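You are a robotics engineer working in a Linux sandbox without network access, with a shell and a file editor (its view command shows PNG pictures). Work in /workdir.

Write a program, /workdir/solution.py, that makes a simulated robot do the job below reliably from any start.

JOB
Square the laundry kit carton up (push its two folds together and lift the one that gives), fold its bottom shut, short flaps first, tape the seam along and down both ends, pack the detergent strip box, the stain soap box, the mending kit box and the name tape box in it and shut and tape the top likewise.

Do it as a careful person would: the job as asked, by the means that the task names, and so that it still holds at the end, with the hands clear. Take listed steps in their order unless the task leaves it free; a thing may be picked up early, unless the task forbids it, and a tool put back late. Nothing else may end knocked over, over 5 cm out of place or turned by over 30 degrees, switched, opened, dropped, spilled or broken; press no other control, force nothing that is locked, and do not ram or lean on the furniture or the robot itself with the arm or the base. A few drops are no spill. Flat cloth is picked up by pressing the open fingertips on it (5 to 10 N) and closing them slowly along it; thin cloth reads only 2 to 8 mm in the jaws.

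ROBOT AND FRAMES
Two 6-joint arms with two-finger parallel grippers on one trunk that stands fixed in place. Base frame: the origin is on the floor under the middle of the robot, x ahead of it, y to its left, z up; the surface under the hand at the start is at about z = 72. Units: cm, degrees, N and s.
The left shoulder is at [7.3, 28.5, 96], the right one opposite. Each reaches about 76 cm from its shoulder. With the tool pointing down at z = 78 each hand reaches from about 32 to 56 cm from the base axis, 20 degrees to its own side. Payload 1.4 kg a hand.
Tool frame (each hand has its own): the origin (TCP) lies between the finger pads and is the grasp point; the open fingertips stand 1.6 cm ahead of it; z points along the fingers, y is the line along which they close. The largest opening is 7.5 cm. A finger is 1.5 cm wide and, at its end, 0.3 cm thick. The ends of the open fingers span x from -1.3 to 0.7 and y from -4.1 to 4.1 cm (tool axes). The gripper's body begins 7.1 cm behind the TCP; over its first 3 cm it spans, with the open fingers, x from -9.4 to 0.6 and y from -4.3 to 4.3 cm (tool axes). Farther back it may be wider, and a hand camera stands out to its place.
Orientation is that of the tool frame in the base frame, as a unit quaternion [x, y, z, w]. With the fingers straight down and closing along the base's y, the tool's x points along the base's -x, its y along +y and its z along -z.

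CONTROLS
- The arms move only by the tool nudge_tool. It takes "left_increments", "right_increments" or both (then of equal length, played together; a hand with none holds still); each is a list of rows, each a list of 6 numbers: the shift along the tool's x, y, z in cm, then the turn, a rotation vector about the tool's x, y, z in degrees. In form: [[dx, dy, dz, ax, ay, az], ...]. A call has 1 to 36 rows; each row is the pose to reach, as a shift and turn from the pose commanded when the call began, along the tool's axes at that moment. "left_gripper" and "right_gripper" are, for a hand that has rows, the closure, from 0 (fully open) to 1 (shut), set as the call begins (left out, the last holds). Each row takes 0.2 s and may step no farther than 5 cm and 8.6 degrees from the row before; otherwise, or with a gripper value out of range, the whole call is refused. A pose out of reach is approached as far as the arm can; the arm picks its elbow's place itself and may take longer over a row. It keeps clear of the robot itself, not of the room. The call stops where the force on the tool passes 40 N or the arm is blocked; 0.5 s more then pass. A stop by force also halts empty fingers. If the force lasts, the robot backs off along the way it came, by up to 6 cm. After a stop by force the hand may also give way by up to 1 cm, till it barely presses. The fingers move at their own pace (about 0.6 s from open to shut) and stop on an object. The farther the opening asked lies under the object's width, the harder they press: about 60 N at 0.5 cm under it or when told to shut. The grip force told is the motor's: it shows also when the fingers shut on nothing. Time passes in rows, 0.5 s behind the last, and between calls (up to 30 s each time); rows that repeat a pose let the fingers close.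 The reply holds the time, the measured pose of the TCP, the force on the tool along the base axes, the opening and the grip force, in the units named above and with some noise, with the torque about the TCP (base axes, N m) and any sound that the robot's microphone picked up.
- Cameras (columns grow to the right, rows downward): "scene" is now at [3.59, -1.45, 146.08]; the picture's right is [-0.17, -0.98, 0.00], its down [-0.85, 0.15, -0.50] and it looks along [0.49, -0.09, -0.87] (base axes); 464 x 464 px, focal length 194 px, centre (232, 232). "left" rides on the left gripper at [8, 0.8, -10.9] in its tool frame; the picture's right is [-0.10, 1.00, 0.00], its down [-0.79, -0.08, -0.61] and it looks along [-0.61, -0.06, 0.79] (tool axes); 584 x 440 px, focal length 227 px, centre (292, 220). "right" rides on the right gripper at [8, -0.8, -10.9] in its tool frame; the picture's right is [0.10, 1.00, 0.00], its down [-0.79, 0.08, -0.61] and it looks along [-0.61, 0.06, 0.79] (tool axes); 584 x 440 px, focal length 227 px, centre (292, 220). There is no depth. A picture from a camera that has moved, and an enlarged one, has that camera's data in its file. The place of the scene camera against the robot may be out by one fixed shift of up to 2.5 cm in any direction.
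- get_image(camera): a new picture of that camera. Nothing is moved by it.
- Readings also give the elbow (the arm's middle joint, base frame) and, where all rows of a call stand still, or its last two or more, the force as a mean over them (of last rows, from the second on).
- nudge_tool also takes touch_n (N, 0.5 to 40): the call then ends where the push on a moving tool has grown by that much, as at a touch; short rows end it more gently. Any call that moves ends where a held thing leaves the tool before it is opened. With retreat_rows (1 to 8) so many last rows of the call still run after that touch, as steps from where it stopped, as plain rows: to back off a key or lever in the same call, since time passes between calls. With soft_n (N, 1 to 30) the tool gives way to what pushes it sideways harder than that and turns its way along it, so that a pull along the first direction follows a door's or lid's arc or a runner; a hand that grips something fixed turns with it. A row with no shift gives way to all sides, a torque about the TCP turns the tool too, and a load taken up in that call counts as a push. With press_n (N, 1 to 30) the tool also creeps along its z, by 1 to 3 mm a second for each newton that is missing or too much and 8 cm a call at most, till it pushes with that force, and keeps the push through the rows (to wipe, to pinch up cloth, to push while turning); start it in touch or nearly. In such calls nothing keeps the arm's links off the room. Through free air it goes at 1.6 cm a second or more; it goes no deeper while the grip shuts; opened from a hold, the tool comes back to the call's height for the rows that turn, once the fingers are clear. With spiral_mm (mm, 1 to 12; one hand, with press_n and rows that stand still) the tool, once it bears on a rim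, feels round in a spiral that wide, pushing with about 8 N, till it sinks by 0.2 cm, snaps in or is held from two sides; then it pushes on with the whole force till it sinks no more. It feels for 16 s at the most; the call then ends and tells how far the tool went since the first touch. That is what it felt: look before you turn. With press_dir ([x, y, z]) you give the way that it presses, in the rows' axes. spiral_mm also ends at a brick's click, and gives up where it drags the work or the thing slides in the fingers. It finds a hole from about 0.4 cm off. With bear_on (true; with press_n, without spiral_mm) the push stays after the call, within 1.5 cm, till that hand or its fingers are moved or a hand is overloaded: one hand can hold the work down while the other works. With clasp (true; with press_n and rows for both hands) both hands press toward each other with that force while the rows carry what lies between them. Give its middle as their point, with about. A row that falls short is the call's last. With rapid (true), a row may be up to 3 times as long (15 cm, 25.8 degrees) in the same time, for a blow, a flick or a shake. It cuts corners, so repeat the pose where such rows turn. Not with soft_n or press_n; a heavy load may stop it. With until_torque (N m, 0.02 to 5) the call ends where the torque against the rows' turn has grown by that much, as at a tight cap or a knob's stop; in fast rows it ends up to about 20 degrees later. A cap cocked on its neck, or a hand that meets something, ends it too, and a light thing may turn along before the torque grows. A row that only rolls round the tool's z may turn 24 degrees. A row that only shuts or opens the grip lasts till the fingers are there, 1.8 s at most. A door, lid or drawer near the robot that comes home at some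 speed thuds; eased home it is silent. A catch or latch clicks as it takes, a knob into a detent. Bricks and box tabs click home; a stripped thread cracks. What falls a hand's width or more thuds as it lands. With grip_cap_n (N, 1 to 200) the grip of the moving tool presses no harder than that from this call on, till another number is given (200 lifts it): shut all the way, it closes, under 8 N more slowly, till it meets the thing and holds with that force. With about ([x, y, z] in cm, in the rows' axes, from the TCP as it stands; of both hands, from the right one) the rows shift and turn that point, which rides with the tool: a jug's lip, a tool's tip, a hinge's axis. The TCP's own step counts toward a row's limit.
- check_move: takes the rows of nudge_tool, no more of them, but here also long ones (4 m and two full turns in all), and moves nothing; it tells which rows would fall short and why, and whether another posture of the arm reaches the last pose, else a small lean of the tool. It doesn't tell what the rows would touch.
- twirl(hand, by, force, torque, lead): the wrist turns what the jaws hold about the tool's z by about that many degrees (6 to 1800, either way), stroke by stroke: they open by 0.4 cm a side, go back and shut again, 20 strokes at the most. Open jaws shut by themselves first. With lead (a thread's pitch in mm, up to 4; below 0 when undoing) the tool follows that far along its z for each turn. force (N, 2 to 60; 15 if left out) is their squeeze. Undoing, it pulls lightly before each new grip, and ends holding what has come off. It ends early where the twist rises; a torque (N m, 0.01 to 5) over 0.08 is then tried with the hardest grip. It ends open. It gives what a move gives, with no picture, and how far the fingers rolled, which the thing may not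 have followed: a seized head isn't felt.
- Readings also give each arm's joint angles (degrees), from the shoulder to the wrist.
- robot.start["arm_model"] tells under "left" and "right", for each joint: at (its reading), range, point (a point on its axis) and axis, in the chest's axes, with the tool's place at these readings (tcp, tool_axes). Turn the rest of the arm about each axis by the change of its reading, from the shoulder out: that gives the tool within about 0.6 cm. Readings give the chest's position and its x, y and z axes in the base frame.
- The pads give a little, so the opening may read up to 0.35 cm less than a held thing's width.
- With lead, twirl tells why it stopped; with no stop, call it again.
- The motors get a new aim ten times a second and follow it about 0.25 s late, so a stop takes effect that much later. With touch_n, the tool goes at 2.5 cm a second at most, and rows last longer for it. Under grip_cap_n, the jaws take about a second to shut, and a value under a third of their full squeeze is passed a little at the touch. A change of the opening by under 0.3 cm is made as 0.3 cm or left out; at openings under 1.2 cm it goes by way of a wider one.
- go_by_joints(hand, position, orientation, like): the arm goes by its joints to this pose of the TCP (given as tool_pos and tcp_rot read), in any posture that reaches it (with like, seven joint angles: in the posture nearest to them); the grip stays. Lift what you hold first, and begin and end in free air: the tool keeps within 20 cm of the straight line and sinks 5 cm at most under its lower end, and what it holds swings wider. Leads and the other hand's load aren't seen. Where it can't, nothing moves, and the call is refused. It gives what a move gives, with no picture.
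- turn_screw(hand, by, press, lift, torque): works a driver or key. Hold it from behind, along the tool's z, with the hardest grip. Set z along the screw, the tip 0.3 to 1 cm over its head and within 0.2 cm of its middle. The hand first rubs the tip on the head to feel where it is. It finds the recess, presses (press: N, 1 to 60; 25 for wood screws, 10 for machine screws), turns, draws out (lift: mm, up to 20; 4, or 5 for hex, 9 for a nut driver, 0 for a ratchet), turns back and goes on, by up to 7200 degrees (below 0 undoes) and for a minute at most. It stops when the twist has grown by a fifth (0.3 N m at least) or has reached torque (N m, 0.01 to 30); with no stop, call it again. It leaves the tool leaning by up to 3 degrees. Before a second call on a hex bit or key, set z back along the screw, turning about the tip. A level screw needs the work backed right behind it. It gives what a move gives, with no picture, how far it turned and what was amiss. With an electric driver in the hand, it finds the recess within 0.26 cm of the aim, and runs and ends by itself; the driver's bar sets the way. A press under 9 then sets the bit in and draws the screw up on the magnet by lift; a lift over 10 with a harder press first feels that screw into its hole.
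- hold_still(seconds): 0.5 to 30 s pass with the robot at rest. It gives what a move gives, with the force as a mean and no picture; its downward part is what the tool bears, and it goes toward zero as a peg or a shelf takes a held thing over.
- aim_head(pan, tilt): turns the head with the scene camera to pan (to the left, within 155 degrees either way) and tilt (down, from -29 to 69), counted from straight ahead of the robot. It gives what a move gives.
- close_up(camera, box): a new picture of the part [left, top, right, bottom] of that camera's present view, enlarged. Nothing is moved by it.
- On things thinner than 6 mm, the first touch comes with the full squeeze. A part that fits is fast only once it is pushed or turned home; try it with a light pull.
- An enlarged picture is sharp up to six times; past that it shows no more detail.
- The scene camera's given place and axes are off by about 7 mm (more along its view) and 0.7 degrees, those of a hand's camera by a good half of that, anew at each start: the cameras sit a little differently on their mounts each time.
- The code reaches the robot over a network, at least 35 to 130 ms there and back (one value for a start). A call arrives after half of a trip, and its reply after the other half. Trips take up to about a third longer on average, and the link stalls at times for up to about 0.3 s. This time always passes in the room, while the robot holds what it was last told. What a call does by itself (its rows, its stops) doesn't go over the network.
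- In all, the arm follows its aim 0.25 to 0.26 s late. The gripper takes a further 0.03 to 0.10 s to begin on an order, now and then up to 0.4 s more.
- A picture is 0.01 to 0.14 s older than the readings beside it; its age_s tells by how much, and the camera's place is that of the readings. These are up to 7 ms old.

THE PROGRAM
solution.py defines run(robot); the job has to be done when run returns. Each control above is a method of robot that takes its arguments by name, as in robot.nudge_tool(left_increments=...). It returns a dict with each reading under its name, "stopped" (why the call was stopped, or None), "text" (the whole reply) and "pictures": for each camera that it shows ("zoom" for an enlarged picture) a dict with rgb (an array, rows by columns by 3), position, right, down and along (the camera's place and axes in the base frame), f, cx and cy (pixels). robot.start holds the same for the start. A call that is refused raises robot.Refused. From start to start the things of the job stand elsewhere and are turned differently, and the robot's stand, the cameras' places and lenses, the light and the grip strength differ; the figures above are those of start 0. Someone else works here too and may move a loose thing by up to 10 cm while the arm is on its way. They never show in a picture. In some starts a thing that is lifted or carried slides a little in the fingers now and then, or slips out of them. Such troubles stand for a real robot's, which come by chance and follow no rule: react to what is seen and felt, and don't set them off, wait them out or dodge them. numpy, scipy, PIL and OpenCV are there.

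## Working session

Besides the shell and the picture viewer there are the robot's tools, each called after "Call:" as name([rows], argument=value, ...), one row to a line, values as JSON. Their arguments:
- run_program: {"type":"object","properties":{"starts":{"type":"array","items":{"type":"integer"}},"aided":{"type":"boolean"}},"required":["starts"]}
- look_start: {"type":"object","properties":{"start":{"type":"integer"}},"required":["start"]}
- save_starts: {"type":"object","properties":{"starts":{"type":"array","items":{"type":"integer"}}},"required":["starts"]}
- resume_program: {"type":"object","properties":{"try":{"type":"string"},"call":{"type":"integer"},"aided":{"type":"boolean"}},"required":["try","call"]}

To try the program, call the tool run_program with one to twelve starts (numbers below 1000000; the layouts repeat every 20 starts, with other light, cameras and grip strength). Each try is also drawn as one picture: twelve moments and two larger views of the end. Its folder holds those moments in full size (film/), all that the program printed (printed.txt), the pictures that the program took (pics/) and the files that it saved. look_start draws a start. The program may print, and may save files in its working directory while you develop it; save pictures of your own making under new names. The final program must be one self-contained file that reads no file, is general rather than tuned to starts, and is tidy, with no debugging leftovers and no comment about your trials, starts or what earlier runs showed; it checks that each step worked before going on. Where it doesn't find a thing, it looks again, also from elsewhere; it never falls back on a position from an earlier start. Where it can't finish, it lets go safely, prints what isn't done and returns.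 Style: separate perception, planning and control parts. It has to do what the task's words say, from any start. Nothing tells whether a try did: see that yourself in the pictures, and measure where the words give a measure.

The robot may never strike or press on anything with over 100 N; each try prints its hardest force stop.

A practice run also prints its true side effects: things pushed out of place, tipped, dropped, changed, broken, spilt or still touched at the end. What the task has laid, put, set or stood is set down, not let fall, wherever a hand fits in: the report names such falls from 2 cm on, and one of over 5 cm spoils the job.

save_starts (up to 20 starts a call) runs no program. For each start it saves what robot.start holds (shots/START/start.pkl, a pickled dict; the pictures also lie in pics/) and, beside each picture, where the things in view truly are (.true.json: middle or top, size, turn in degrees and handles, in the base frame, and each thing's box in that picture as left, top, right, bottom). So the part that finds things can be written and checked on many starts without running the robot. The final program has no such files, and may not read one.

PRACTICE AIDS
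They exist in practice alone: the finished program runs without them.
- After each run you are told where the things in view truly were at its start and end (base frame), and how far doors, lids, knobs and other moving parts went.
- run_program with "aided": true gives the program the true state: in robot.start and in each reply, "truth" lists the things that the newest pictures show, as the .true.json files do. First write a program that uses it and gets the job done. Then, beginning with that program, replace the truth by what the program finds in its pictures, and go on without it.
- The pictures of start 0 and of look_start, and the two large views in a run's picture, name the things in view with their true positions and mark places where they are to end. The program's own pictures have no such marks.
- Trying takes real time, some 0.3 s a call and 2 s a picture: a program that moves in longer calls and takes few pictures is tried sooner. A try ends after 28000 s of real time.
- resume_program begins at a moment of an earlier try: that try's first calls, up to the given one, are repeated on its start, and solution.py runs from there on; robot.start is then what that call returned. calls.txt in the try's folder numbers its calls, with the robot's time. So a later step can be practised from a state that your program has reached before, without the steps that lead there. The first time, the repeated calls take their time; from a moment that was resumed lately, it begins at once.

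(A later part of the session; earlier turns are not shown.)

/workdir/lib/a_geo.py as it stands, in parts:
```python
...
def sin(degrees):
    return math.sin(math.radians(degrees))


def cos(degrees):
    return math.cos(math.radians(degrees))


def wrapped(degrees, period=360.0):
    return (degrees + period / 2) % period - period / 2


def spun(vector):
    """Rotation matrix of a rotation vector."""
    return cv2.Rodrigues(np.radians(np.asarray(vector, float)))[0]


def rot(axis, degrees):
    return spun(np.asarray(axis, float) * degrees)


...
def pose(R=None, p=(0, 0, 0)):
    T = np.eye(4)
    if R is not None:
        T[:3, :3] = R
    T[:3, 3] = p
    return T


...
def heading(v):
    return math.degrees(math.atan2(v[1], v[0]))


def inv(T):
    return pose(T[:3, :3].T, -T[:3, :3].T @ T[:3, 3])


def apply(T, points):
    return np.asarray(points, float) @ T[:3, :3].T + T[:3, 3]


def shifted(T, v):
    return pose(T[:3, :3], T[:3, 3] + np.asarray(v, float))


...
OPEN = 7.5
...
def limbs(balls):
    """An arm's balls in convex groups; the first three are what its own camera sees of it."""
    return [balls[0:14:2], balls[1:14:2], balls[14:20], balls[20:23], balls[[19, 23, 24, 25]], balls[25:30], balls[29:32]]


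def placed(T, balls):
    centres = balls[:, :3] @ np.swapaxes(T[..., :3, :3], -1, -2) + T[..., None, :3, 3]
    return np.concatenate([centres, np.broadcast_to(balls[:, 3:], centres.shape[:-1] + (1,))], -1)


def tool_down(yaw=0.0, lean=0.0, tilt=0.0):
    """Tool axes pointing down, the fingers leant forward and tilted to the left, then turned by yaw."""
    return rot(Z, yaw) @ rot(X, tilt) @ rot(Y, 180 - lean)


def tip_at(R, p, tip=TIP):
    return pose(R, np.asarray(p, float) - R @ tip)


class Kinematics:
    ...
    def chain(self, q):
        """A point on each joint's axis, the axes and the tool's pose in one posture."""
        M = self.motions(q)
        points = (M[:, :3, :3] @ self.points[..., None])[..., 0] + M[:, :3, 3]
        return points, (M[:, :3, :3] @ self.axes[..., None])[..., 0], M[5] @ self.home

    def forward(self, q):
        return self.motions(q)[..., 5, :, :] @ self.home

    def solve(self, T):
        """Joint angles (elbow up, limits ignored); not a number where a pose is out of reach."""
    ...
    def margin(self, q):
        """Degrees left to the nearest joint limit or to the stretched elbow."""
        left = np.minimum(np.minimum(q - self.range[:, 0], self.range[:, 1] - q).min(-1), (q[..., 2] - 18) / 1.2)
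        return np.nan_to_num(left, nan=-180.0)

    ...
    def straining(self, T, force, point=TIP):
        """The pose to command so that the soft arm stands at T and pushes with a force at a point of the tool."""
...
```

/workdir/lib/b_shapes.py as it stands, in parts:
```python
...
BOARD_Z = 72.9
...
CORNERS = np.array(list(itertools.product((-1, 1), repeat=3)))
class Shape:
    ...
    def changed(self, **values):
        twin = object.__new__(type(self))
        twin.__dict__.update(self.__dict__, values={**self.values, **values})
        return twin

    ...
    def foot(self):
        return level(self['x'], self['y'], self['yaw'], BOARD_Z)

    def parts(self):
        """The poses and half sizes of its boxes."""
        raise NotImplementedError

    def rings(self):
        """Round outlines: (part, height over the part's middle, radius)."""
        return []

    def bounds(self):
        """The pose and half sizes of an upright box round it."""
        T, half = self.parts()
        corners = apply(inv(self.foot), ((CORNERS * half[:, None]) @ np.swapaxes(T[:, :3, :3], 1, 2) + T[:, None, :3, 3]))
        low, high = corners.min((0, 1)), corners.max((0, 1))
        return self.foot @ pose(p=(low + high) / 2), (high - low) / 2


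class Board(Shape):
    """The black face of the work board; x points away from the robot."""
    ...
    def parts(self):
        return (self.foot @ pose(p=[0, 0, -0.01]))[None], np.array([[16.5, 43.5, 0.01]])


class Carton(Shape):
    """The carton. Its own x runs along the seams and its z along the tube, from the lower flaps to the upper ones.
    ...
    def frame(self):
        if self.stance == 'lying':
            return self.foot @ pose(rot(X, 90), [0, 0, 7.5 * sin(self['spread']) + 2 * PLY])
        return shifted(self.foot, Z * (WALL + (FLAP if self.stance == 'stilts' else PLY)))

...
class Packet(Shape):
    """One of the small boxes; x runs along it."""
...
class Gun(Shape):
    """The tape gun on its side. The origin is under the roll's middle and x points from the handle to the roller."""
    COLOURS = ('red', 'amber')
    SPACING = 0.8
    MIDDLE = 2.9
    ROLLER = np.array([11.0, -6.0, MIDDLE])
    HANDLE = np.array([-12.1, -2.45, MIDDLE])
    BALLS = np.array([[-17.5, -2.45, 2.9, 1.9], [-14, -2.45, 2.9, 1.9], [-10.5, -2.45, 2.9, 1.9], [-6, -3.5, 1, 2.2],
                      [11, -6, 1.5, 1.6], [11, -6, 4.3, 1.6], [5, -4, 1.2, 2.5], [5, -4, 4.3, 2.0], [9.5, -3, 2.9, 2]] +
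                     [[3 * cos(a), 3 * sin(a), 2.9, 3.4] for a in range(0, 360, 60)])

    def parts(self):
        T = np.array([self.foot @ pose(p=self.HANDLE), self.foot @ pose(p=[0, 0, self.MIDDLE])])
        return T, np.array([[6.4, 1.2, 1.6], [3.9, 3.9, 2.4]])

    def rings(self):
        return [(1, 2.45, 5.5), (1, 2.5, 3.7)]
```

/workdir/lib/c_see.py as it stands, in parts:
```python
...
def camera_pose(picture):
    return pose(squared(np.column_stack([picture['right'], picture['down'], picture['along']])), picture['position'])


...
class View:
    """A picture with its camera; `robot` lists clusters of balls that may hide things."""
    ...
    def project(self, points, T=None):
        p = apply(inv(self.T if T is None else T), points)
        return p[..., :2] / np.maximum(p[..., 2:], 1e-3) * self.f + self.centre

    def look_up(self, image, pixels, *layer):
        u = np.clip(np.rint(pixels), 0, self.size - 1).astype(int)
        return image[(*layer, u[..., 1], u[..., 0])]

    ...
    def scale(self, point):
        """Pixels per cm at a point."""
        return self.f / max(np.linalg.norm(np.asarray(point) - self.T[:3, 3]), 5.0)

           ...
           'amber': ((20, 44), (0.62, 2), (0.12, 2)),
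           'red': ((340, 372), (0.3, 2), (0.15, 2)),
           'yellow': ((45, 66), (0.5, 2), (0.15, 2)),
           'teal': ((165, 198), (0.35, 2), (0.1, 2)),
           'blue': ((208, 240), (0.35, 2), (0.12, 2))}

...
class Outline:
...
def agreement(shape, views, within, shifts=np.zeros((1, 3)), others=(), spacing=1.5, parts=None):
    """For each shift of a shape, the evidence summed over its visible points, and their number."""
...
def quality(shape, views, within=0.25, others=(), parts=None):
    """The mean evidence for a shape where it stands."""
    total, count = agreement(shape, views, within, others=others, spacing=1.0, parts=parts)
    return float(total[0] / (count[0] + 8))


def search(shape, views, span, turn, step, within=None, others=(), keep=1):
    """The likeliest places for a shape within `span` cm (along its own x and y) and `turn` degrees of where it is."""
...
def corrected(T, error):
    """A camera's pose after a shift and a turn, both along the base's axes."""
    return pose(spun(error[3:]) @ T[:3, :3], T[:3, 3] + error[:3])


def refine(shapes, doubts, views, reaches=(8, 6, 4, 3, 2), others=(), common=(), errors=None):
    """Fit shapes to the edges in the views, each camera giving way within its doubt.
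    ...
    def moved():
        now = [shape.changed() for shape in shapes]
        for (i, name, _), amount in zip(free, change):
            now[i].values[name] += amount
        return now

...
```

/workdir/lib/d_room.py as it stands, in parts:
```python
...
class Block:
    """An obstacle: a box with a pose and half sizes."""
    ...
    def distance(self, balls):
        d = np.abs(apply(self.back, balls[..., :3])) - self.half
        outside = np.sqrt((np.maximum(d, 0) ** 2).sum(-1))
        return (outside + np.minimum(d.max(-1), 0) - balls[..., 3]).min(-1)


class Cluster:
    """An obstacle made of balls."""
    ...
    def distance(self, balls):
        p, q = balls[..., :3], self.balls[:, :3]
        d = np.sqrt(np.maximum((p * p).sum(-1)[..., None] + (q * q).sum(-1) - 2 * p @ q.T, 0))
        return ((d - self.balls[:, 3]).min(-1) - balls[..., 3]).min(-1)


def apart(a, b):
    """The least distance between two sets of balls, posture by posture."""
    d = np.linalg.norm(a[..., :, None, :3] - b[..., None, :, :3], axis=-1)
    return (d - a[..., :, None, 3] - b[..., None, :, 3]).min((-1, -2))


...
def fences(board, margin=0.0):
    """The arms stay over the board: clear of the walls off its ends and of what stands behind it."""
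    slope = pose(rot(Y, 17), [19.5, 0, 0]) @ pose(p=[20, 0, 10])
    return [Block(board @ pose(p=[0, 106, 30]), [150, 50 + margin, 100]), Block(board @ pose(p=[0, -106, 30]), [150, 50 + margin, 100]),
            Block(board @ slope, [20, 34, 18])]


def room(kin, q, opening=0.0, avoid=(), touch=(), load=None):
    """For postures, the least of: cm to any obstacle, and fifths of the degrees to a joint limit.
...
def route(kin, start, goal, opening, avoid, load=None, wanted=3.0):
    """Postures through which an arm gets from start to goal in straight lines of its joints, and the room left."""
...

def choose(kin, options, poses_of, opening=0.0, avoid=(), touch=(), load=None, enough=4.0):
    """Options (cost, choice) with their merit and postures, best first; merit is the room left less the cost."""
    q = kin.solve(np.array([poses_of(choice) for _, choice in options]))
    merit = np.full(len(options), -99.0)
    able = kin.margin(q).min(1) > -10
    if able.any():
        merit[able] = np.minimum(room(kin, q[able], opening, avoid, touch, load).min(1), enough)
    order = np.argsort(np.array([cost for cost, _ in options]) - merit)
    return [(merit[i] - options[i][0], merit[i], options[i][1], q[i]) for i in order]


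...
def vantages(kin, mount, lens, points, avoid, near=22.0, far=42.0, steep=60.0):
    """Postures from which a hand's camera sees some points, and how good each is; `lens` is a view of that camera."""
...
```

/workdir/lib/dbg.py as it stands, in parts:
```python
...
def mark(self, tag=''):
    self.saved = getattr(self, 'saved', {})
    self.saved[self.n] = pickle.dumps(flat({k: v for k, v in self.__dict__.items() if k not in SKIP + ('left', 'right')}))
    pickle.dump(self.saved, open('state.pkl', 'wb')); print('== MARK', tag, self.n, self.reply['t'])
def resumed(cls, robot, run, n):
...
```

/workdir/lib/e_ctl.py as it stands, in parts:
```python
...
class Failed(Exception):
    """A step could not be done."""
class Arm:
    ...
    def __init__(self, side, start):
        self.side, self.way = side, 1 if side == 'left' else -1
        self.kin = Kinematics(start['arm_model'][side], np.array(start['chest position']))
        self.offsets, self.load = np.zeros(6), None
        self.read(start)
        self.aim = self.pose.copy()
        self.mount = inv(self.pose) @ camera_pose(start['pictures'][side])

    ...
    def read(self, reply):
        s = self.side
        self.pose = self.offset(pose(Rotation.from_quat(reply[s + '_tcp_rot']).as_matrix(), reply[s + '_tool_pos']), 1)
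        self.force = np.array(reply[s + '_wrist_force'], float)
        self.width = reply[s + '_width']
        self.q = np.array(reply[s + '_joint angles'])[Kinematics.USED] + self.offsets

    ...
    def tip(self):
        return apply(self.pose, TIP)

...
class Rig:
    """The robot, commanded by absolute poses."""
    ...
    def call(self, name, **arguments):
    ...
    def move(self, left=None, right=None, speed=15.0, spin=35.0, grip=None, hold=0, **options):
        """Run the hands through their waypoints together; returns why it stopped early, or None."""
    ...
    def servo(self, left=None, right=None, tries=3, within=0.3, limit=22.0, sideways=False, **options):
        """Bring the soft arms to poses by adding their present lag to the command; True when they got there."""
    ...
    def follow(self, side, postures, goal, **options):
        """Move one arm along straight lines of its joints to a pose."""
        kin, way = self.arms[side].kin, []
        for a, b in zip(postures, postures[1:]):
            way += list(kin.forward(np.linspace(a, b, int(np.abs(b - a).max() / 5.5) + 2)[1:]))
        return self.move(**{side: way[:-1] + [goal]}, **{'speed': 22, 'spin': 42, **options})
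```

```bash
cd /workdir; python3 - <<'E'
import re
p='lib/b_shapes.py'; s=open(p).read()
s=s.replace("ROLLER = np.array([11.0, -6.0, MIDDLE])","ROLLER = np.array([10.7, -6.0, MIDDLE])").replace("HANDLE = np.array([-12.1, -2.45, MIDDLE])","HANDLE = np.array([-12.35, -2.6, MIDDLE])")
s=s.replace("[[6.4, 1.2, 1.6], [3.9, 3.9, 2.4]]","[[6.4, 1.15, 1.3], [3.9, 3.9, 2.4]]").replace("[(1, 2.45, 5.5), (1, 2.5, 3.7)]","[(1, 2.45, 5.45), (1, 2.5, 3.8)]")
s=s.replace("[[-17.5, -2.45, 2.9, 1.9], [-14, -2.45, 2.9, 1.9], [-10.5, -2.45, 2.9, 1.9],","[[-17.5, -2.6, 2.9, 1.7], [-14, -2.6, 2.9, 1.7], [-10.5, -2.6, 2.9, 1.7],")
s=s.replace("[11, -6, 1.5, 1.6], [11, -6, 4.3, 1.6]","[10.7, -6, 1.5, 1.6], [10.7, -6, 4.3, 1.6]")
s=s.replace('''    def parts(self):
        """The poses and half sizes of its boxes."""
        raise NotImplementedError
''','''    def parts(self):
        """The poses and half sizes of its boxes."""
        raise NotImplementedError

    def corners(self):
        T, half = self.parts()
        return ((CORNERS * half[:, None]) @ np.swapaxes(T[:, :3, :3], 1, 2) + T[:, None, :3, 3]).reshape(-1, 3)
''')
s=s.replace('''        T, half = self.parts()
        corners = apply(inv(self.foot), ((CORNERS * half[:, None]) @ np.swapaxes(T[:, :3, :3], 1, 2) + T[:, None, :3, 3]))
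        low, high = corners.min((0, 1)), corners.max((0, 1))
''','''        corners = apply(inv(self.foot), self.corners())
        low, high = corners.min(0), corners.max(0)
''')
open(p,'w').write(s)
p='lib/c_see.py'; s=open(p).read()
s=s.replace("'red': ((340, 372), (0.3, 2)","'red': ((340, 372), (0.22, 2)").replace("'yellow': ((45, 66), (0.5, 2)","'yellow': ((43.5, 66), (0.33, 2)").replace("'teal': ((165, 198), (0.35, 2)","'teal': ((165, 198), (0.22, 2)").replace("'blue': ((208, 240), (0.35, 2)","'blue': ((208, 240), (0.28, 2)")
s+='''

def scan(shape, name, values, views, parts=None):
    """The shape with that value of one parameter which the views bear out best."""
    tries = [shape.changed(**{name: value}) for value in values]
    sums = [agreement(each, views, 0.35, spacing=1.0, parts=parts) for each in tries]
    return tries[int(np.argmax([total[0] - 0.4 * count[0] for total, count in sums]))]


def fitted(shape, views, span, turn, others=(), **doubts):
    """A shape found within `span` cm and `turn` degrees of where it is expected, and the quality of the fit."""
    step = min(1.6, 1.6 * shape.SPACING)
    shape = search(shape, views, span, turn, step, others=others)[0]
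    shape = search(shape, views, step, min(turn, 8), step / 3, others=others)[0]
    given = [view.T for view in views]
    (shape,), _, errors = refine([shape], [dict(x=1, y=1, yaw=4, **doubts)], views, (6, 5, 4, 3, 2), others)
    for view, error in zip(views, errors):
        view.T = corrected(view.T, error)
    rating = quality(shape, views, others=others)
    for view, T in zip(views, given):
        view.T = T
    return shape, rating
'''
open(p,'w').write(s)
p='lib/d_room.py'; s=open(p).read()
s=s.replace('''def choose(kin,''','''def variants(*axes):
    """All combinations of some lists of values, each with a cost that grows with how late its values are listed."""
    return [(0.2 * sum(i for i, _ in combination), tuple(value for _, value in combination))
            for combination in itertools.product(*map(enumerate, axes))]


def choose(kin,''').replace("poses_of(choice) for","poses_of(*choice) for")
open(p,'w').write(s)
E
cat > lib/f_cell.py <<'E'


# ======================================================================================
# The work cell: where things are, looking at them and moving among them
# ======================================================================================

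class Cell(Rig):
    """The robot together with what it knows of its surroundings."""

    def __init__(self, robot):
        super().__init__(robot)
        self.board, self.carton, self.gun, self.packets = None, None, None, {}
        self.margin = 4.0
        self.scene_error = np.zeros(6)
        self.lenses = {'scene': View(robot.start['pictures']['scene'])}
        for side, arm in self.arms.items():
            far_off = shifted(arm.pose, 200 * Z)
            own = limbs(arm.balls() + [0, 0, 200, 0])[:3]
            self.lenses[side] = View(robot.start['pictures'][side], own, far_off @ arm.mount)

    # ---- planning

    def loose(self, but=()):
        return [thing for thing in (self.carton, self.gun, *self.packets.values())
                if thing is not None and not any(thing is skipped for skipped in but)]

    def obstacles(self, but=()):
        return fences(self.board.foot, self.margin) + [
            Cluster(placed(thing.foot, Gun.BALLS)) if isinstance(thing, Gun) else Block(*thing.bounds())
            for thing in self.loose(but)]

    def ranked(self, side, options, way, opening=0.0, but=(), touch=(), avoid=(), load=None):
        arm = self.arms[side]
        return choose(arm.kin, options, way, opening, self.obstacles(but) + list(avoid), touch, arm.load if load is None else load)

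    def plan(self, side, options, way, least=-0.5, **limits):
        """The option for which the poses `way(*option)` leave one arm the most room."""
        _, left, choice, _ = self.ranked(side, options, way, **limits)[0]
        if left < least:
            raise Failed(f'the {side} arm has no room for its next move')
        return choice

    def plan_both(self, left, right, least=-0.5, opening=0.0, **limits):
        """Likewise for two arms at once; each is given as (options, way)."""
        ranked = [self.ranked(side, *task, opening=opening, **limits) for side, task in (('left', left), ('right', right))]
        left, *choices = choose_pair([self.left.kin, self.right.kin], ranked, opening)
        if left < least:
            raise Failed('the arms have no room for their next move')
        return choices

    # ---- moving

    def go(self, side, goal, opening=None, but=(), **options):
        """Take one hand to a pose through free air."""
        arm = self.arms[side]
        width = arm.width if opening is None else max(opening, arm.width)
        for _ in range(3):
            start, end = arm.kin.solve(arm.aim), arm.kin.solve(goal)
            if arm.kin.margin(end) < -3:
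                raise Failed(f'the {side} hand cannot reach where it is needed')
            avoid = self.obstacles(but) + [Block(self.board.foot, [60, 60, 0.01]), Cluster(self.other(side).balls())]
            postures, left = route(arm.kin, arm.q if np.isnan(start).any() else start, end, width, avoid, arm.load)
            needed = arm.kin.balls(np.linspace(arm.q, end, 5), width, arm.load)
            if (left < 0.5 or avoid[-1].distance(needed[-1]) < 1) and self.make_way(self.other(side).side, needed):
                continue
            if not self.follow(side, postures, goal, grip=None if opening is None else {side: opening}, **options):
                return
            self.move(**{side: shifted(arm.pose, 3 * Z)}, speed=8)
        raise Failed(f'the {side} arm is blocked')

    def go_both(self, left, right, opening=None, **options):
        """Take both hands to their poses, together if the straight ways are free."""
        goals = {'left': left, 'right': right}
        ways = {side: np.linspace(arm.kin.solve(arm.aim), arm.kin.solve(goals[side]), 24) for side, arm in self.arms.items()}
        balls = {side: arm.kin.balls(ways[side], OPEN, arm.load) for side, arm in self.arms.items()}
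        rooms = [room(arm.kin, ways[side], OPEN, self.obstacles(), load=arm.load) for side, arm in self.arms.items()]
        if all(r.min() > min(2.5, r[0] - 0.3, r[-1] - 0.3) for r in rooms + [apart(balls['left'], balls['right']) - 1]):
            n = max(2, int(max(np.abs(way[-1] - way[0]).max() for way in ways.values()) / 5.5) + 2)
            rows = {side: list(arm.kin.forward(np.linspace(ways[side][0], ways[side][-1], n)[1:-1])) + [goals[side]]
                    for side, arm in self.arms.items()}
            grip = None if opening is None else dict.fromkeys(self.arms, opening)
            if not self.move(**rows, **{'speed': 22, 'spin': 42, 'grip': grip, **options}):
                return
        first = max(self.arms, key=lambda side: apart(balls[side][-1], self.other(side).balls()))
        for side in (first, self.other(first).side):
            self.go(side, goals[side], opening, **options)

    def make_way(self, side, balls, wanted=5.0):
        """Move an idle arm off the space that the other one needs; True if it moved."""
        arm, needed = self.arms[side], Cluster(np.reshape(balls, (-1, 4)))
        if arm.busy or needed.distance(arm.balls()) > wanted - 1:
            return False
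        chance = np.random.default_rng(2)
        q = chance.uniform([-60, -45, 50, 10, 55, -60], [60, 30, 135, 78, 125, 60], (1500, 6))
        q[:, 0] += arm.kin.STRAIGHT[0] + 20 * arm.way * -arm.kin.signs[0]
        avoid = self.obstacles() + [Cluster(self.other(side).balls())]
        free = room(arm.kin, q, arm.width, avoid, load=arm.load)
        q, free = q[free > 2], free[free > 2]
        if not len(q):
            return False
        merit = np.minimum(needed.distance(arm.kin.balls(q, arm.width, arm.load)), wanted + 2) + np.minimum(free, 4)
        best = q[np.argmax(merit - 0.02 * np.abs(q - arm.q).sum(1))]
        return not self.follow(side, route(arm.kin, arm.q, best, arm.width, avoid, arm.load)[0], arm.kin.forward(best))

    # ---- looking

    def view_of(self, camera, picture):
        robot = []
        for side, arm in self.arms.items():
            balls = arm.balls()
            robot += limbs(balls)[:3 if side == camera else None] + ([] if arm.load is None else [balls[-len(arm.load):]])
        if camera == 'scene':
            view = View(picture, robot, corrected(camera_pose(picture), self.scene_error))
        else:
            view = View(picture, robot, self.arms[camera].pose @ self.arms[camera].mount)
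            view.posture = self.arms[camera].q
        view.camera = camera
        return view

    def view(self, camera):
        return self.view_of(camera, self.call('get_image', camera=camera)['pictures'][camera])

    def overview(self, points, spare=6.0):
        """The part of the scene camera's picture round some points, enlarged; None if they lie outside it."""
        lens = self.lenses['scene']
        pixels = lens.project(points, corrected(lens.T, self.scene_error))
        low, high = pixels.min(0), pixels.max(0)
        half = min(max((high - low).max() / 2 + spare * lens.scale(points.mean(0)), 45), lens.size.min() / 2)
        middle = np.clip((low + high) / 2, half, lens.size - half)
        if np.abs(middle - (low + high) / 2).max() > half:
            return None
        box = [int(n) for n in (*(middle - half), *(middle + half))]
        return self.view_of('scene', self.call('close_up', camera='scene', box=box)['pictures']['zoom'])

    def glance(self, shape, spare=6.0):
        """Views of a shape from where the cameras are now."""
        points = shape.corners()
        views = [self.overview(points, spare)]
        for side, arm in self.arms.items():
            lens = self.lenses[side]
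            if lens.look_up(lens.clear, lens.project(points, arm.pose @ arm.mount)).mean() > 0.25:
                views.append(self.view(side))
        return [view for view in views if view is not None]

    def vantage(self, side, points, unlike=(), avoid=(), **where):
        """A pose from which a hand sees the points, near its present one and unlike the given postures."""
        arm = self.arms[side]
        q, merit = vantages(arm.kin, arm.mount, self.lenses[side], points, self.obstacles() + list(avoid), **where)
        if not len(q):
            return None
        merit -= 0.004 * np.abs(q - arm.q).sum(1)
        for taken in unlike:
            merit -= 4 * np.exp(-np.sum(((q - taken) / [22, 30, 30, 30, 22, 45]) ** 2, 1))
        return arm.kin.forward(q[np.argmax(merit)])

    def look_from(self, side, points, **where):
        other = self.other(side)
        T = self.vantage(side, points, avoid=[Cluster(other.balls() + [0, 0, 0, 1])], **where)
        if T is None:
            self.make_way(other.side, np.column_stack([points + 15 * Z, np.full(len(points), 10)]))
            T = self.vantage(side, points, avoid=[Cluster(other.balls())], **where)
        if T is not None:
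            self.go(side, T, OPEN if self.arms[side].load is None else None, hold=2)
        return self.view(side)

    def watch(self, shape, elsewhere=False):
        """Back both hands off to where they see a shape and do not hide it from the scene camera; returns the views."""
        T, half = shape.bounds()
        points, eye = apply(T, CORNERS * half), self.lenses['scene'].T[:3, 3]
        sight = Cluster(np.array([[*(T[:3, 3] * (1 - s) + eye * s), 9 * (1 - s)] for s in np.linspace(0.15, 0.8, 8)]))
        goals, avoid = {}, [sight]
        for side in ('right', 'left'):
            arm = self.arms[side]
            goal = self.vantage(side, points, [arm.q] * elsewhere, avoid, near=30, far=52, steep=45)
            goals[side] = arm.aim if goal is None else goal
            avoid.append(Cluster(arm.kin.balls(arm.kin.solve(goals[side]), OPEN) + [0, 0, 0, 1]))
        self.go_both(**goals, opening=OPEN, hold=2)
        return self.glance(shape, 10)

    def patch(self, x, y, half_x, half_y, height=0.0):
        """Points over a part of the board."""
        return apply(self.board.foot, [[x + i * half_x, y + j * half_y, height] for i in (-1, 0, 1) for j in (-1, 0, 1)])

    def find_carton(self, expected, span=5.0, turn=12.0, **doubts):
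        """Look at the carton, from more places if need be, and fit it; returns the views."""
        self.carton, views = expected, []
        for attempt in range(3):
            views += self.watch(expected, elsewhere=attempt > 0)
            found, rating = fitted(expected, views, span + 5 * attempt, turn + 15 * attempt, self.loose([expected]), **doubts)
            if rating > 0.5:
                self.carton = found
                return views
        raise Failed('the carton is not seen as it should be')

    # ---- the first survey

    def survey(self):
        """Find the board and the things on it, and calibrate the arms and cameras on them."""
        views = [self.view_of(camera, picture) for camera, picture in self.robot.start['pictures'].items()]
        carton = search(Carton(36, -12, 70, 'lying', spread=2), views, (22, 16), 50, 3, 2.5)[0]
        carton = search(carton, views, 4, 8, 1.5, 2)[0]
        board = search(Board(carton['x'], carton['y'], carton['yaw'] - 90), views, (8, 0), 24, 2, 2, [carton])[0]
        self.board, self.carton = board, Carton(carton['x'], carton['y'], carton['yaw'], 'stilts')
        self.gun = Gun(*apply(board.foot, [3, -33, 0])[:2], board['yaw'])
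        views = []
        for side, places in (('right', ((0, 0, 14, 20), (0, 0, 12, 18), (0, 6, 14, 18), (0, -8, 14, 16), (0, -26, 15, 18))),
                             ('left', ((0, 0, 14, 20), (0, 0, 12, 18), (0, -3, 14, 18), (0, 12, 14, 16), (2, 30, 16, 16)))):
            for place in places:
                if side == 'right' and not views:
                    self.make_way('left', np.column_stack([self.patch(-6, -6, 8, 10, 25), np.full(9, 8)]))
                taken = [view.posture for view in views if view.camera == side]
                views.append(self.look_from(side, self.patch(*place), unlike=taken, near=28, far=48))
        self.gun = None
        views.append(self.view('scene'))
        self.board, self.carton = self.calibrate(board, carton, views)
        self.margin = 0.0
        self.gun = self.find(Gun(*apply(self.board.foot, [3, -30, 0])[:2], self.board['yaw']), 'right', (12, 14), 45, views)
        for name in Packet.KINDS:
            guess = Packet(*apply(self.board.foot, [3, 30, 0])[:2], self.board['yaw'], name)
            self.packets[name] = self.find(guess, 'left', (22, 18), 90, views[-3:])

    def find(self, guess, side, span, turn, views):
        """Find a thing in some views or, failing that, in fresh ones of one hand."""
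        others = [thing for thing in self.loose() if thing.COLOURS != guess.COLOURS]
        found, best = guess, 0.0
        for attempt in range(4):
            fit, rating = fitted(guess, views, span, turn, others)
            if rating > best:
                found, best = fit, rating
            if best > 0.5 or (attempt and best > 0.35):
                return found
            wide = guess.foot @ pose(p=[0, 0, 1]), np.append(np.broadcast_to(span, 2) * 0.7, 1)
            points = apply(wide[0], CORNERS * wide[1]) if attempt % 2 or best < 0.2 else found.corners()
            taken = [view.posture for view in views if view.camera == side]
            views = views[-2:] + [self.look_from(side, points, unlike=taken, near=24, far=44)]
        raise Failed(f'the {getattr(guess, "name", "tape gun")} is not found')

    def calibrate(self, board, carton, views):
        """Fit the joints' offsets, the cameras' mounts, the board and the carton to many views at once."""
        place = dict(x=5, y=5, yaw=8)
        spreads = np.tile([1.2, 1.5, 1.5, 3, 2, 2, 0.25, 0.25, 0.25, 0.3, 0.3, 0.3], 2)
        for _ in range(2):
            carton = search(carton, views, 12, 20, 2, 2)[0]
        board = search(board, views, (6, 8), 10, 1.5, 2, [carton])[0]
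        for slack, reaches in ((4, (24, 20, 16, 12, 9, 6, 4)), (1, (12, 8, 6, 4, 3)), (1, (5, 3, 2, 2))):
            if slack == 1:
                board = search(board, views, (0, 20), 0, 0.5, 0.5, [carton])[0]
            for view in views:
                view.coupling = np.zeros((6, 24))
                view.doubt = np.array([1.5, 1.5, 1.5, 0.7, 0.7, 0.7])
                if view.camera != 'scene':
                    points, axes, _ = self.arms[view.camera].kin.chain(view.posture)
                    own = view.coupling[:, :12] if view.camera == 'left' else view.coupling[:, 12:]
                    own[:3, :6], own[3:, :6] = np.radians(np.cross(axes, view.T[:3, 3] - points)).T, axes.T
                    own[:3, 6:9] = own[3:, 9:] = view.T[:3, :3]
                    view.doubt = np.array([0.1, 0.1, 0.1, 0.25, 0.25, 0.25]) * slack
            (board, carton), common, errors = refine([board, carton], [place, place], views, reaches, common=spreads)
            for arm, own in zip((self.left, self.right), common.reshape(2, 12)):
                arm.calibrate(own[:6], pose(spun(own[9:]), own[6:9]))
                for view in views:
                    if view.camera == arm.side:
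                        view.posture = view.posture + own[:6]
                        view.T = arm.kin.forward(view.posture) @ arm.mount
            spreads = spreads * 0.4
        for view, error in zip(views, errors):
            view.doubt = np.array([0.2, 0.2, 0.2, 0.4, 0.4, 0.4])
            if view.camera == 'scene':
                self.scene_error, view.T = error, corrected(view.T, error)
        return board, carton
E
sed -i 's/self.offsets, self.load = np.zeros(6), None/self.offsets, self.load, self.busy = np.zeros(6), None, False/' lib/e_ctl.py
cat > lib/g_square.py <<'E'


# ======================================================================================
# Skills
# ======================================================================================

class Squaring(Cell):
    """Opening the flat carton into a square tube."""
    FACE = np.array([-0.3, 0.95, -0.6])

    def square_up(self):
        for attempt in range(4):
            if self.carton['spread'] < 25 and not self.raise_fold(28 + 3 * attempt):
                self.find_tube(self.carton, 10, 15)
                continue
            self.overfold(141)
            if abs(self.carton['spread'] - 90) < 12:
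                return
        raise Failed('the carton is not squared up')

    def floor_wall(self):
        """A frame under the wall that the tube lies on, x along the tube and y to the left."""
        return self.carton.foot @ pose(rot(Z, -90), [7.5 * cos(self.carton['spread']), 0, 0])

    def find_tube(self, expected, span, turn):
        self.carton = expected
        views = self.watch(expected)
        floor = self.floor_wall()[:3, 3]
        tubes = [self.tube_on(floor, expected['yaw'], spread) for spread in (2, 25, 45, 62, 76, 90, 104)]
        tubes = [search(tube, views, (span, 4), turn, 1.6)[0] for tube in tubes]
        best = max(tubes, key=lambda tube: quality(tube, views, 0.8))
        self.carton, rating = fitted(best, views, 2, 4, spread=8)
        if rating < 0.5:
            self.find_carton(best, spread=10)

    @staticmethod
    def tube_on(floor, yaw, spread):
        x, y, _ = floor - rot(Z, yaw) @ X * 7.5 * cos(spread)
        return Carton(x, y, yaw, 'lying', spread=spread)

    def raise_fold(self, push):
        """Push the folds together and lift the right one till the walls stand; False if it did not give."""
        B = self.floor_wall()
        inward, drift = B[:3, 1], np.clip(apply(inv(B), self.board.foot[:3, 3])[1] + 1, -9, -5)

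        def left(yaw, lean, tilt, y=11.3, z=0.0, force=0.0, down=0.0):
            T = B @ tip_at(tool_down(0, 0, -tilt) @ rot(Y, 180) @ tool_down(yaw, lean), [0, y, z])
            return self.left.kin.straining(T, -force * inward - down * Z)

        def right(yaw, lean, x, angle=0.0, radius=15.3, z=0.0, force=0.0, y=0.0):
            R = rot(X, 5 - 0.05 * angle) @ tool_down(yaw, lean + 0.1 * angle)
            T = B @ tip_at(R, [x, y - 11 - radius * cos(angle), z + radius * sin(angle)])
            return self.right.kin.straining(T, force * inward)

        l, r = self.plan_both(
            (variants((0, -20, 20), (10, 0, 20), (28, 20)), lambda *c: [left(*c, 12.3), left(*c, 11.3 + drift), left(*c, 13, 14)]),
            (variants((0, 12, -12), (15, 8, 0), (0, 2.5)), lambda *c: [right(*c, 0, 16.5), right(*c, 0), right(*c, 90, 14, y=drift)]),
            but=[self.carton], least=-1.5)
        self.go_both(left(*l, 12.3, 5), right(*r, 0, 16.5, 5), 0.0)
        self.servo(left(*l, 12.3, 2), right(*r, 0, 16.5, 2), tries=2, speed=8)
        floors = {}
        for side, arm in self.arms.items():
            self.move(**{side: shifted(arm.aim, -4 * Z)}, speed=2, touch_n=8)
            floors[side] = np.clip(arm.tip[2] - BOARD_Z, -0.8, 0.8)
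        zl, zr = floors['left'], floors['right']
        self.move(left(*l, 12.3, zl, 0, 2), right(*r, 0, 16.5, zr + 0.2), speed=3, hold=1)
        self.move(left(*l, 11.3, zl, 3, 3), right(*r, 0, 15.3, zr + 0.3, 3), speed=3, hold=1)
        self.move(left(*l, 11.3, zl, push, 1), right(*r, 0, 15.3, zr + 0.3, push), speed=4, hold=1)
        self.move(right=right(*r, 0, 15.3, zr + 2.7, push), speed=2, hold=1)
        arc = ((18, 15.2, 14), (28, 15, 10), (40, 14.6, 7), (55, 14.2, 4), (70, 14, 2), (85, 13.5, 1), (97, 13.2, 1))
        shift = [drift * max(0, angle - 40) / 57 for angle, *_ in arc]
        lefts = [left(*l, 11.3 + y, zl, max(force, 2), 3) for y, (_, _, force) in zip(shift, arc)]
        rights = [right(*r, angle, radius, zr + 0.2, force, y) for y, (angle, radius, force) in zip(shift, arc)]
        self.move(lefts[:3], rights[:3], speed=5)
        views = self.glance(self.carton)
        risen = [self.tube_on(B[:3, 3], self.carton['yaw'], spread) for spread in (2, 25, 33, 41, 49)]
        if max(risen, key=lambda tube: quality(search(tube, views, 3, 0, 1)[0], views, 0.6))['spread'] == 2:
            self.move(left(*l, 13, 6), right(*r, 45, 18), speed=8)
            return False
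        self.move(lefts[3:], rights[3:], speed=5)
        self.carton = self.tube_on(apply(B, [0, drift, 0]), self.carton['yaw'], 97)
        self.move(left=[left(*l, 13 + drift, 3), left(*l, 24 + drift, 14), left(*l, 28 + drift, 16)], speed=10)
        return True

    def overfold(self, angle):
        """Lean the walls past the square, so that they spring back to it."""
        B = self.floor_wall()

        def right(lean, tilt, a, radius=14.3):
            R = rot(X, -tilt) @ tool_down(0, lean)
            return B @ tip_at(R, [0, -10.8 - radius * cos(a), radius * sin(a)], self.FACE)

        r = self.plan('right', variants((28, 20, 36, 45), (25, 18, 10)), lambda *c: [right(*c, a) for a in (70, 102, angle)],
                      but=[self.carton])
        self.move(right=right(*r, 102, 14.6), speed=4, spin=20)
        self.make_way('left', self.right.kin.balls(self.right.kin.solve(np.array([right(*r, a) for a in (110, angle)]))), 4)
        self.move(right=[right(*r, a) for a in (112, 125, angle)], speed=5, hold=4)
        self.move(right=[right(*r, a, 14.5) for a in (125, 110, 95, 85)] + [right(r[0], 10, 70, 17)], speed=6)
        self.move(right=shifted(self.right.aim, 5 * Z - 4 * B[:3, 1]))
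        self.find_tube(self.tube_on(B[:3, 3], self.carton['yaw'], 90), 8, 10)
E
sed -i 's/tool_down(0, 0, -tilt) @ rot(Y, 180) @ tool_down(yaw, lean)/rot(X, -tilt) @ tool_down(yaw, lean)/' lib/g_square.py
cat >> lib/dbg.py <<'E'
def true_frame(g):
    loc = {'front': [0, 0, -7.67], 'back': [0, 0, 7.67], 'left': [0, 11.15, 0], 'right': [0, -11.15, 0]}
    a, b = [], []
    for n, t in g.truth.items():
        w = n.split()
        if n == 'c': a.append(loc['front']); b.append(t['centre'])
        elif w[0] == 'c' and w[-1] == 'wall': a.append(loc[w[1]]); b.append(t['centre'])
        elif w[0] == 'c' and w[-1] == 'flap':
            h = (5.05 if w[1] in ('front', 'back') else 4.65) * (1 if w[2] == 'top' else -1)
            a.append(np.add(loc[w[1]], [h, 0, 0])); b.append(t['pivot'])
    if len(a) < 3: return None
    a, b = np.array(a, float), np.array(b, float)
    R = Rotation.align_vectors(b - b.mean(0), a - a.mean(0))[0].as_matrix()
    return pose(R, b.mean(0) - R @ a.mean(0))
def show(g, tag=''):
    C = true_frame(g); s = f"#{g.n} t={g.reply['t']:.0f} {tag}"
    if C is not None:
        s += f" true{C[:3, 3].round(1)} seam{wrapped(heading(C[:3, 1]), 180):.0f} top{C[:3, 0].round(2)}"
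    for n, t in sorted(g.truth.items()):
        w = n.split()
        if 'now' in t and (n in ('c left wall', 'c right wall') or (w[-1] == 'flap' and abs(t['now']) > 1.5)): s += f" {w[1][0].upper()}{w[2][0]}={t['now']:.0f}"
    if g.carton: s += f" | {g.carton.frame[:3, 3].round(1)} {wrapped(g.carton['yaw'], 180):.0f} " + ' '.join(f'{k}={v:.0f}' for k, v in list(g.carton.values.items())[3:] if abs(v) > 1.5 and v != 90)
    print(s)
Cell.show = show
_fitted = fitted
def fitted(shape, views, *a, **k):
    r = _fitted(shape, views, *a, **k)
    if r[1] < 0.62 or Rig.VERBOSE: print('  fit', getattr(shape, 'name', type(shape).__name__)[:6], round(r[1], 2), len(views))
    return r
_ranked, _choose_pair = Cell.ranked, choose_pair
def plan(self, side, options, way, least=-0.5, **limits):
    _, left, choice, _ = self.ranked(side, options, way, **limits)[0]
    if left < 1 or Rig.VERBOSE: print('  plan', way.__qualname__.split('.')[1], side, round(left, 1), choice)
    if left < least: raise Failed(f'the {side} arm has no room for its next move')
    return choice
def choose_pair(*a, **k):
    r = _choose_pair(*a, **k)
    if r[0] < 1 or Rig.VERBOSE: print('  pair', round(r[0], 1), r[1:])
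    return r
Cell.plan = plan
def steps(g, *names):
    for name in names:
        try: (getattr(g, name) if isinstance(name, str) else name)()
        except Failed as e: print('FAILED', e); g.show(); return False
        g.show(name if isinstance(name, str) else ''); g.mark()
    return True
E
sed -i "s/; print('== MARK', tag, self.n, self.reply\['t'\])//" lib/dbg.py
cat > lib/x3.py <<'E'
def run(robot):
    g=Squaring(robot); Rig.VERBOSE=False
    steps(g,'survey','square_up')
E
./mk a_ b_ c_ d_ e_ f_ g_ dbg x3
```

```text
(no output)
```

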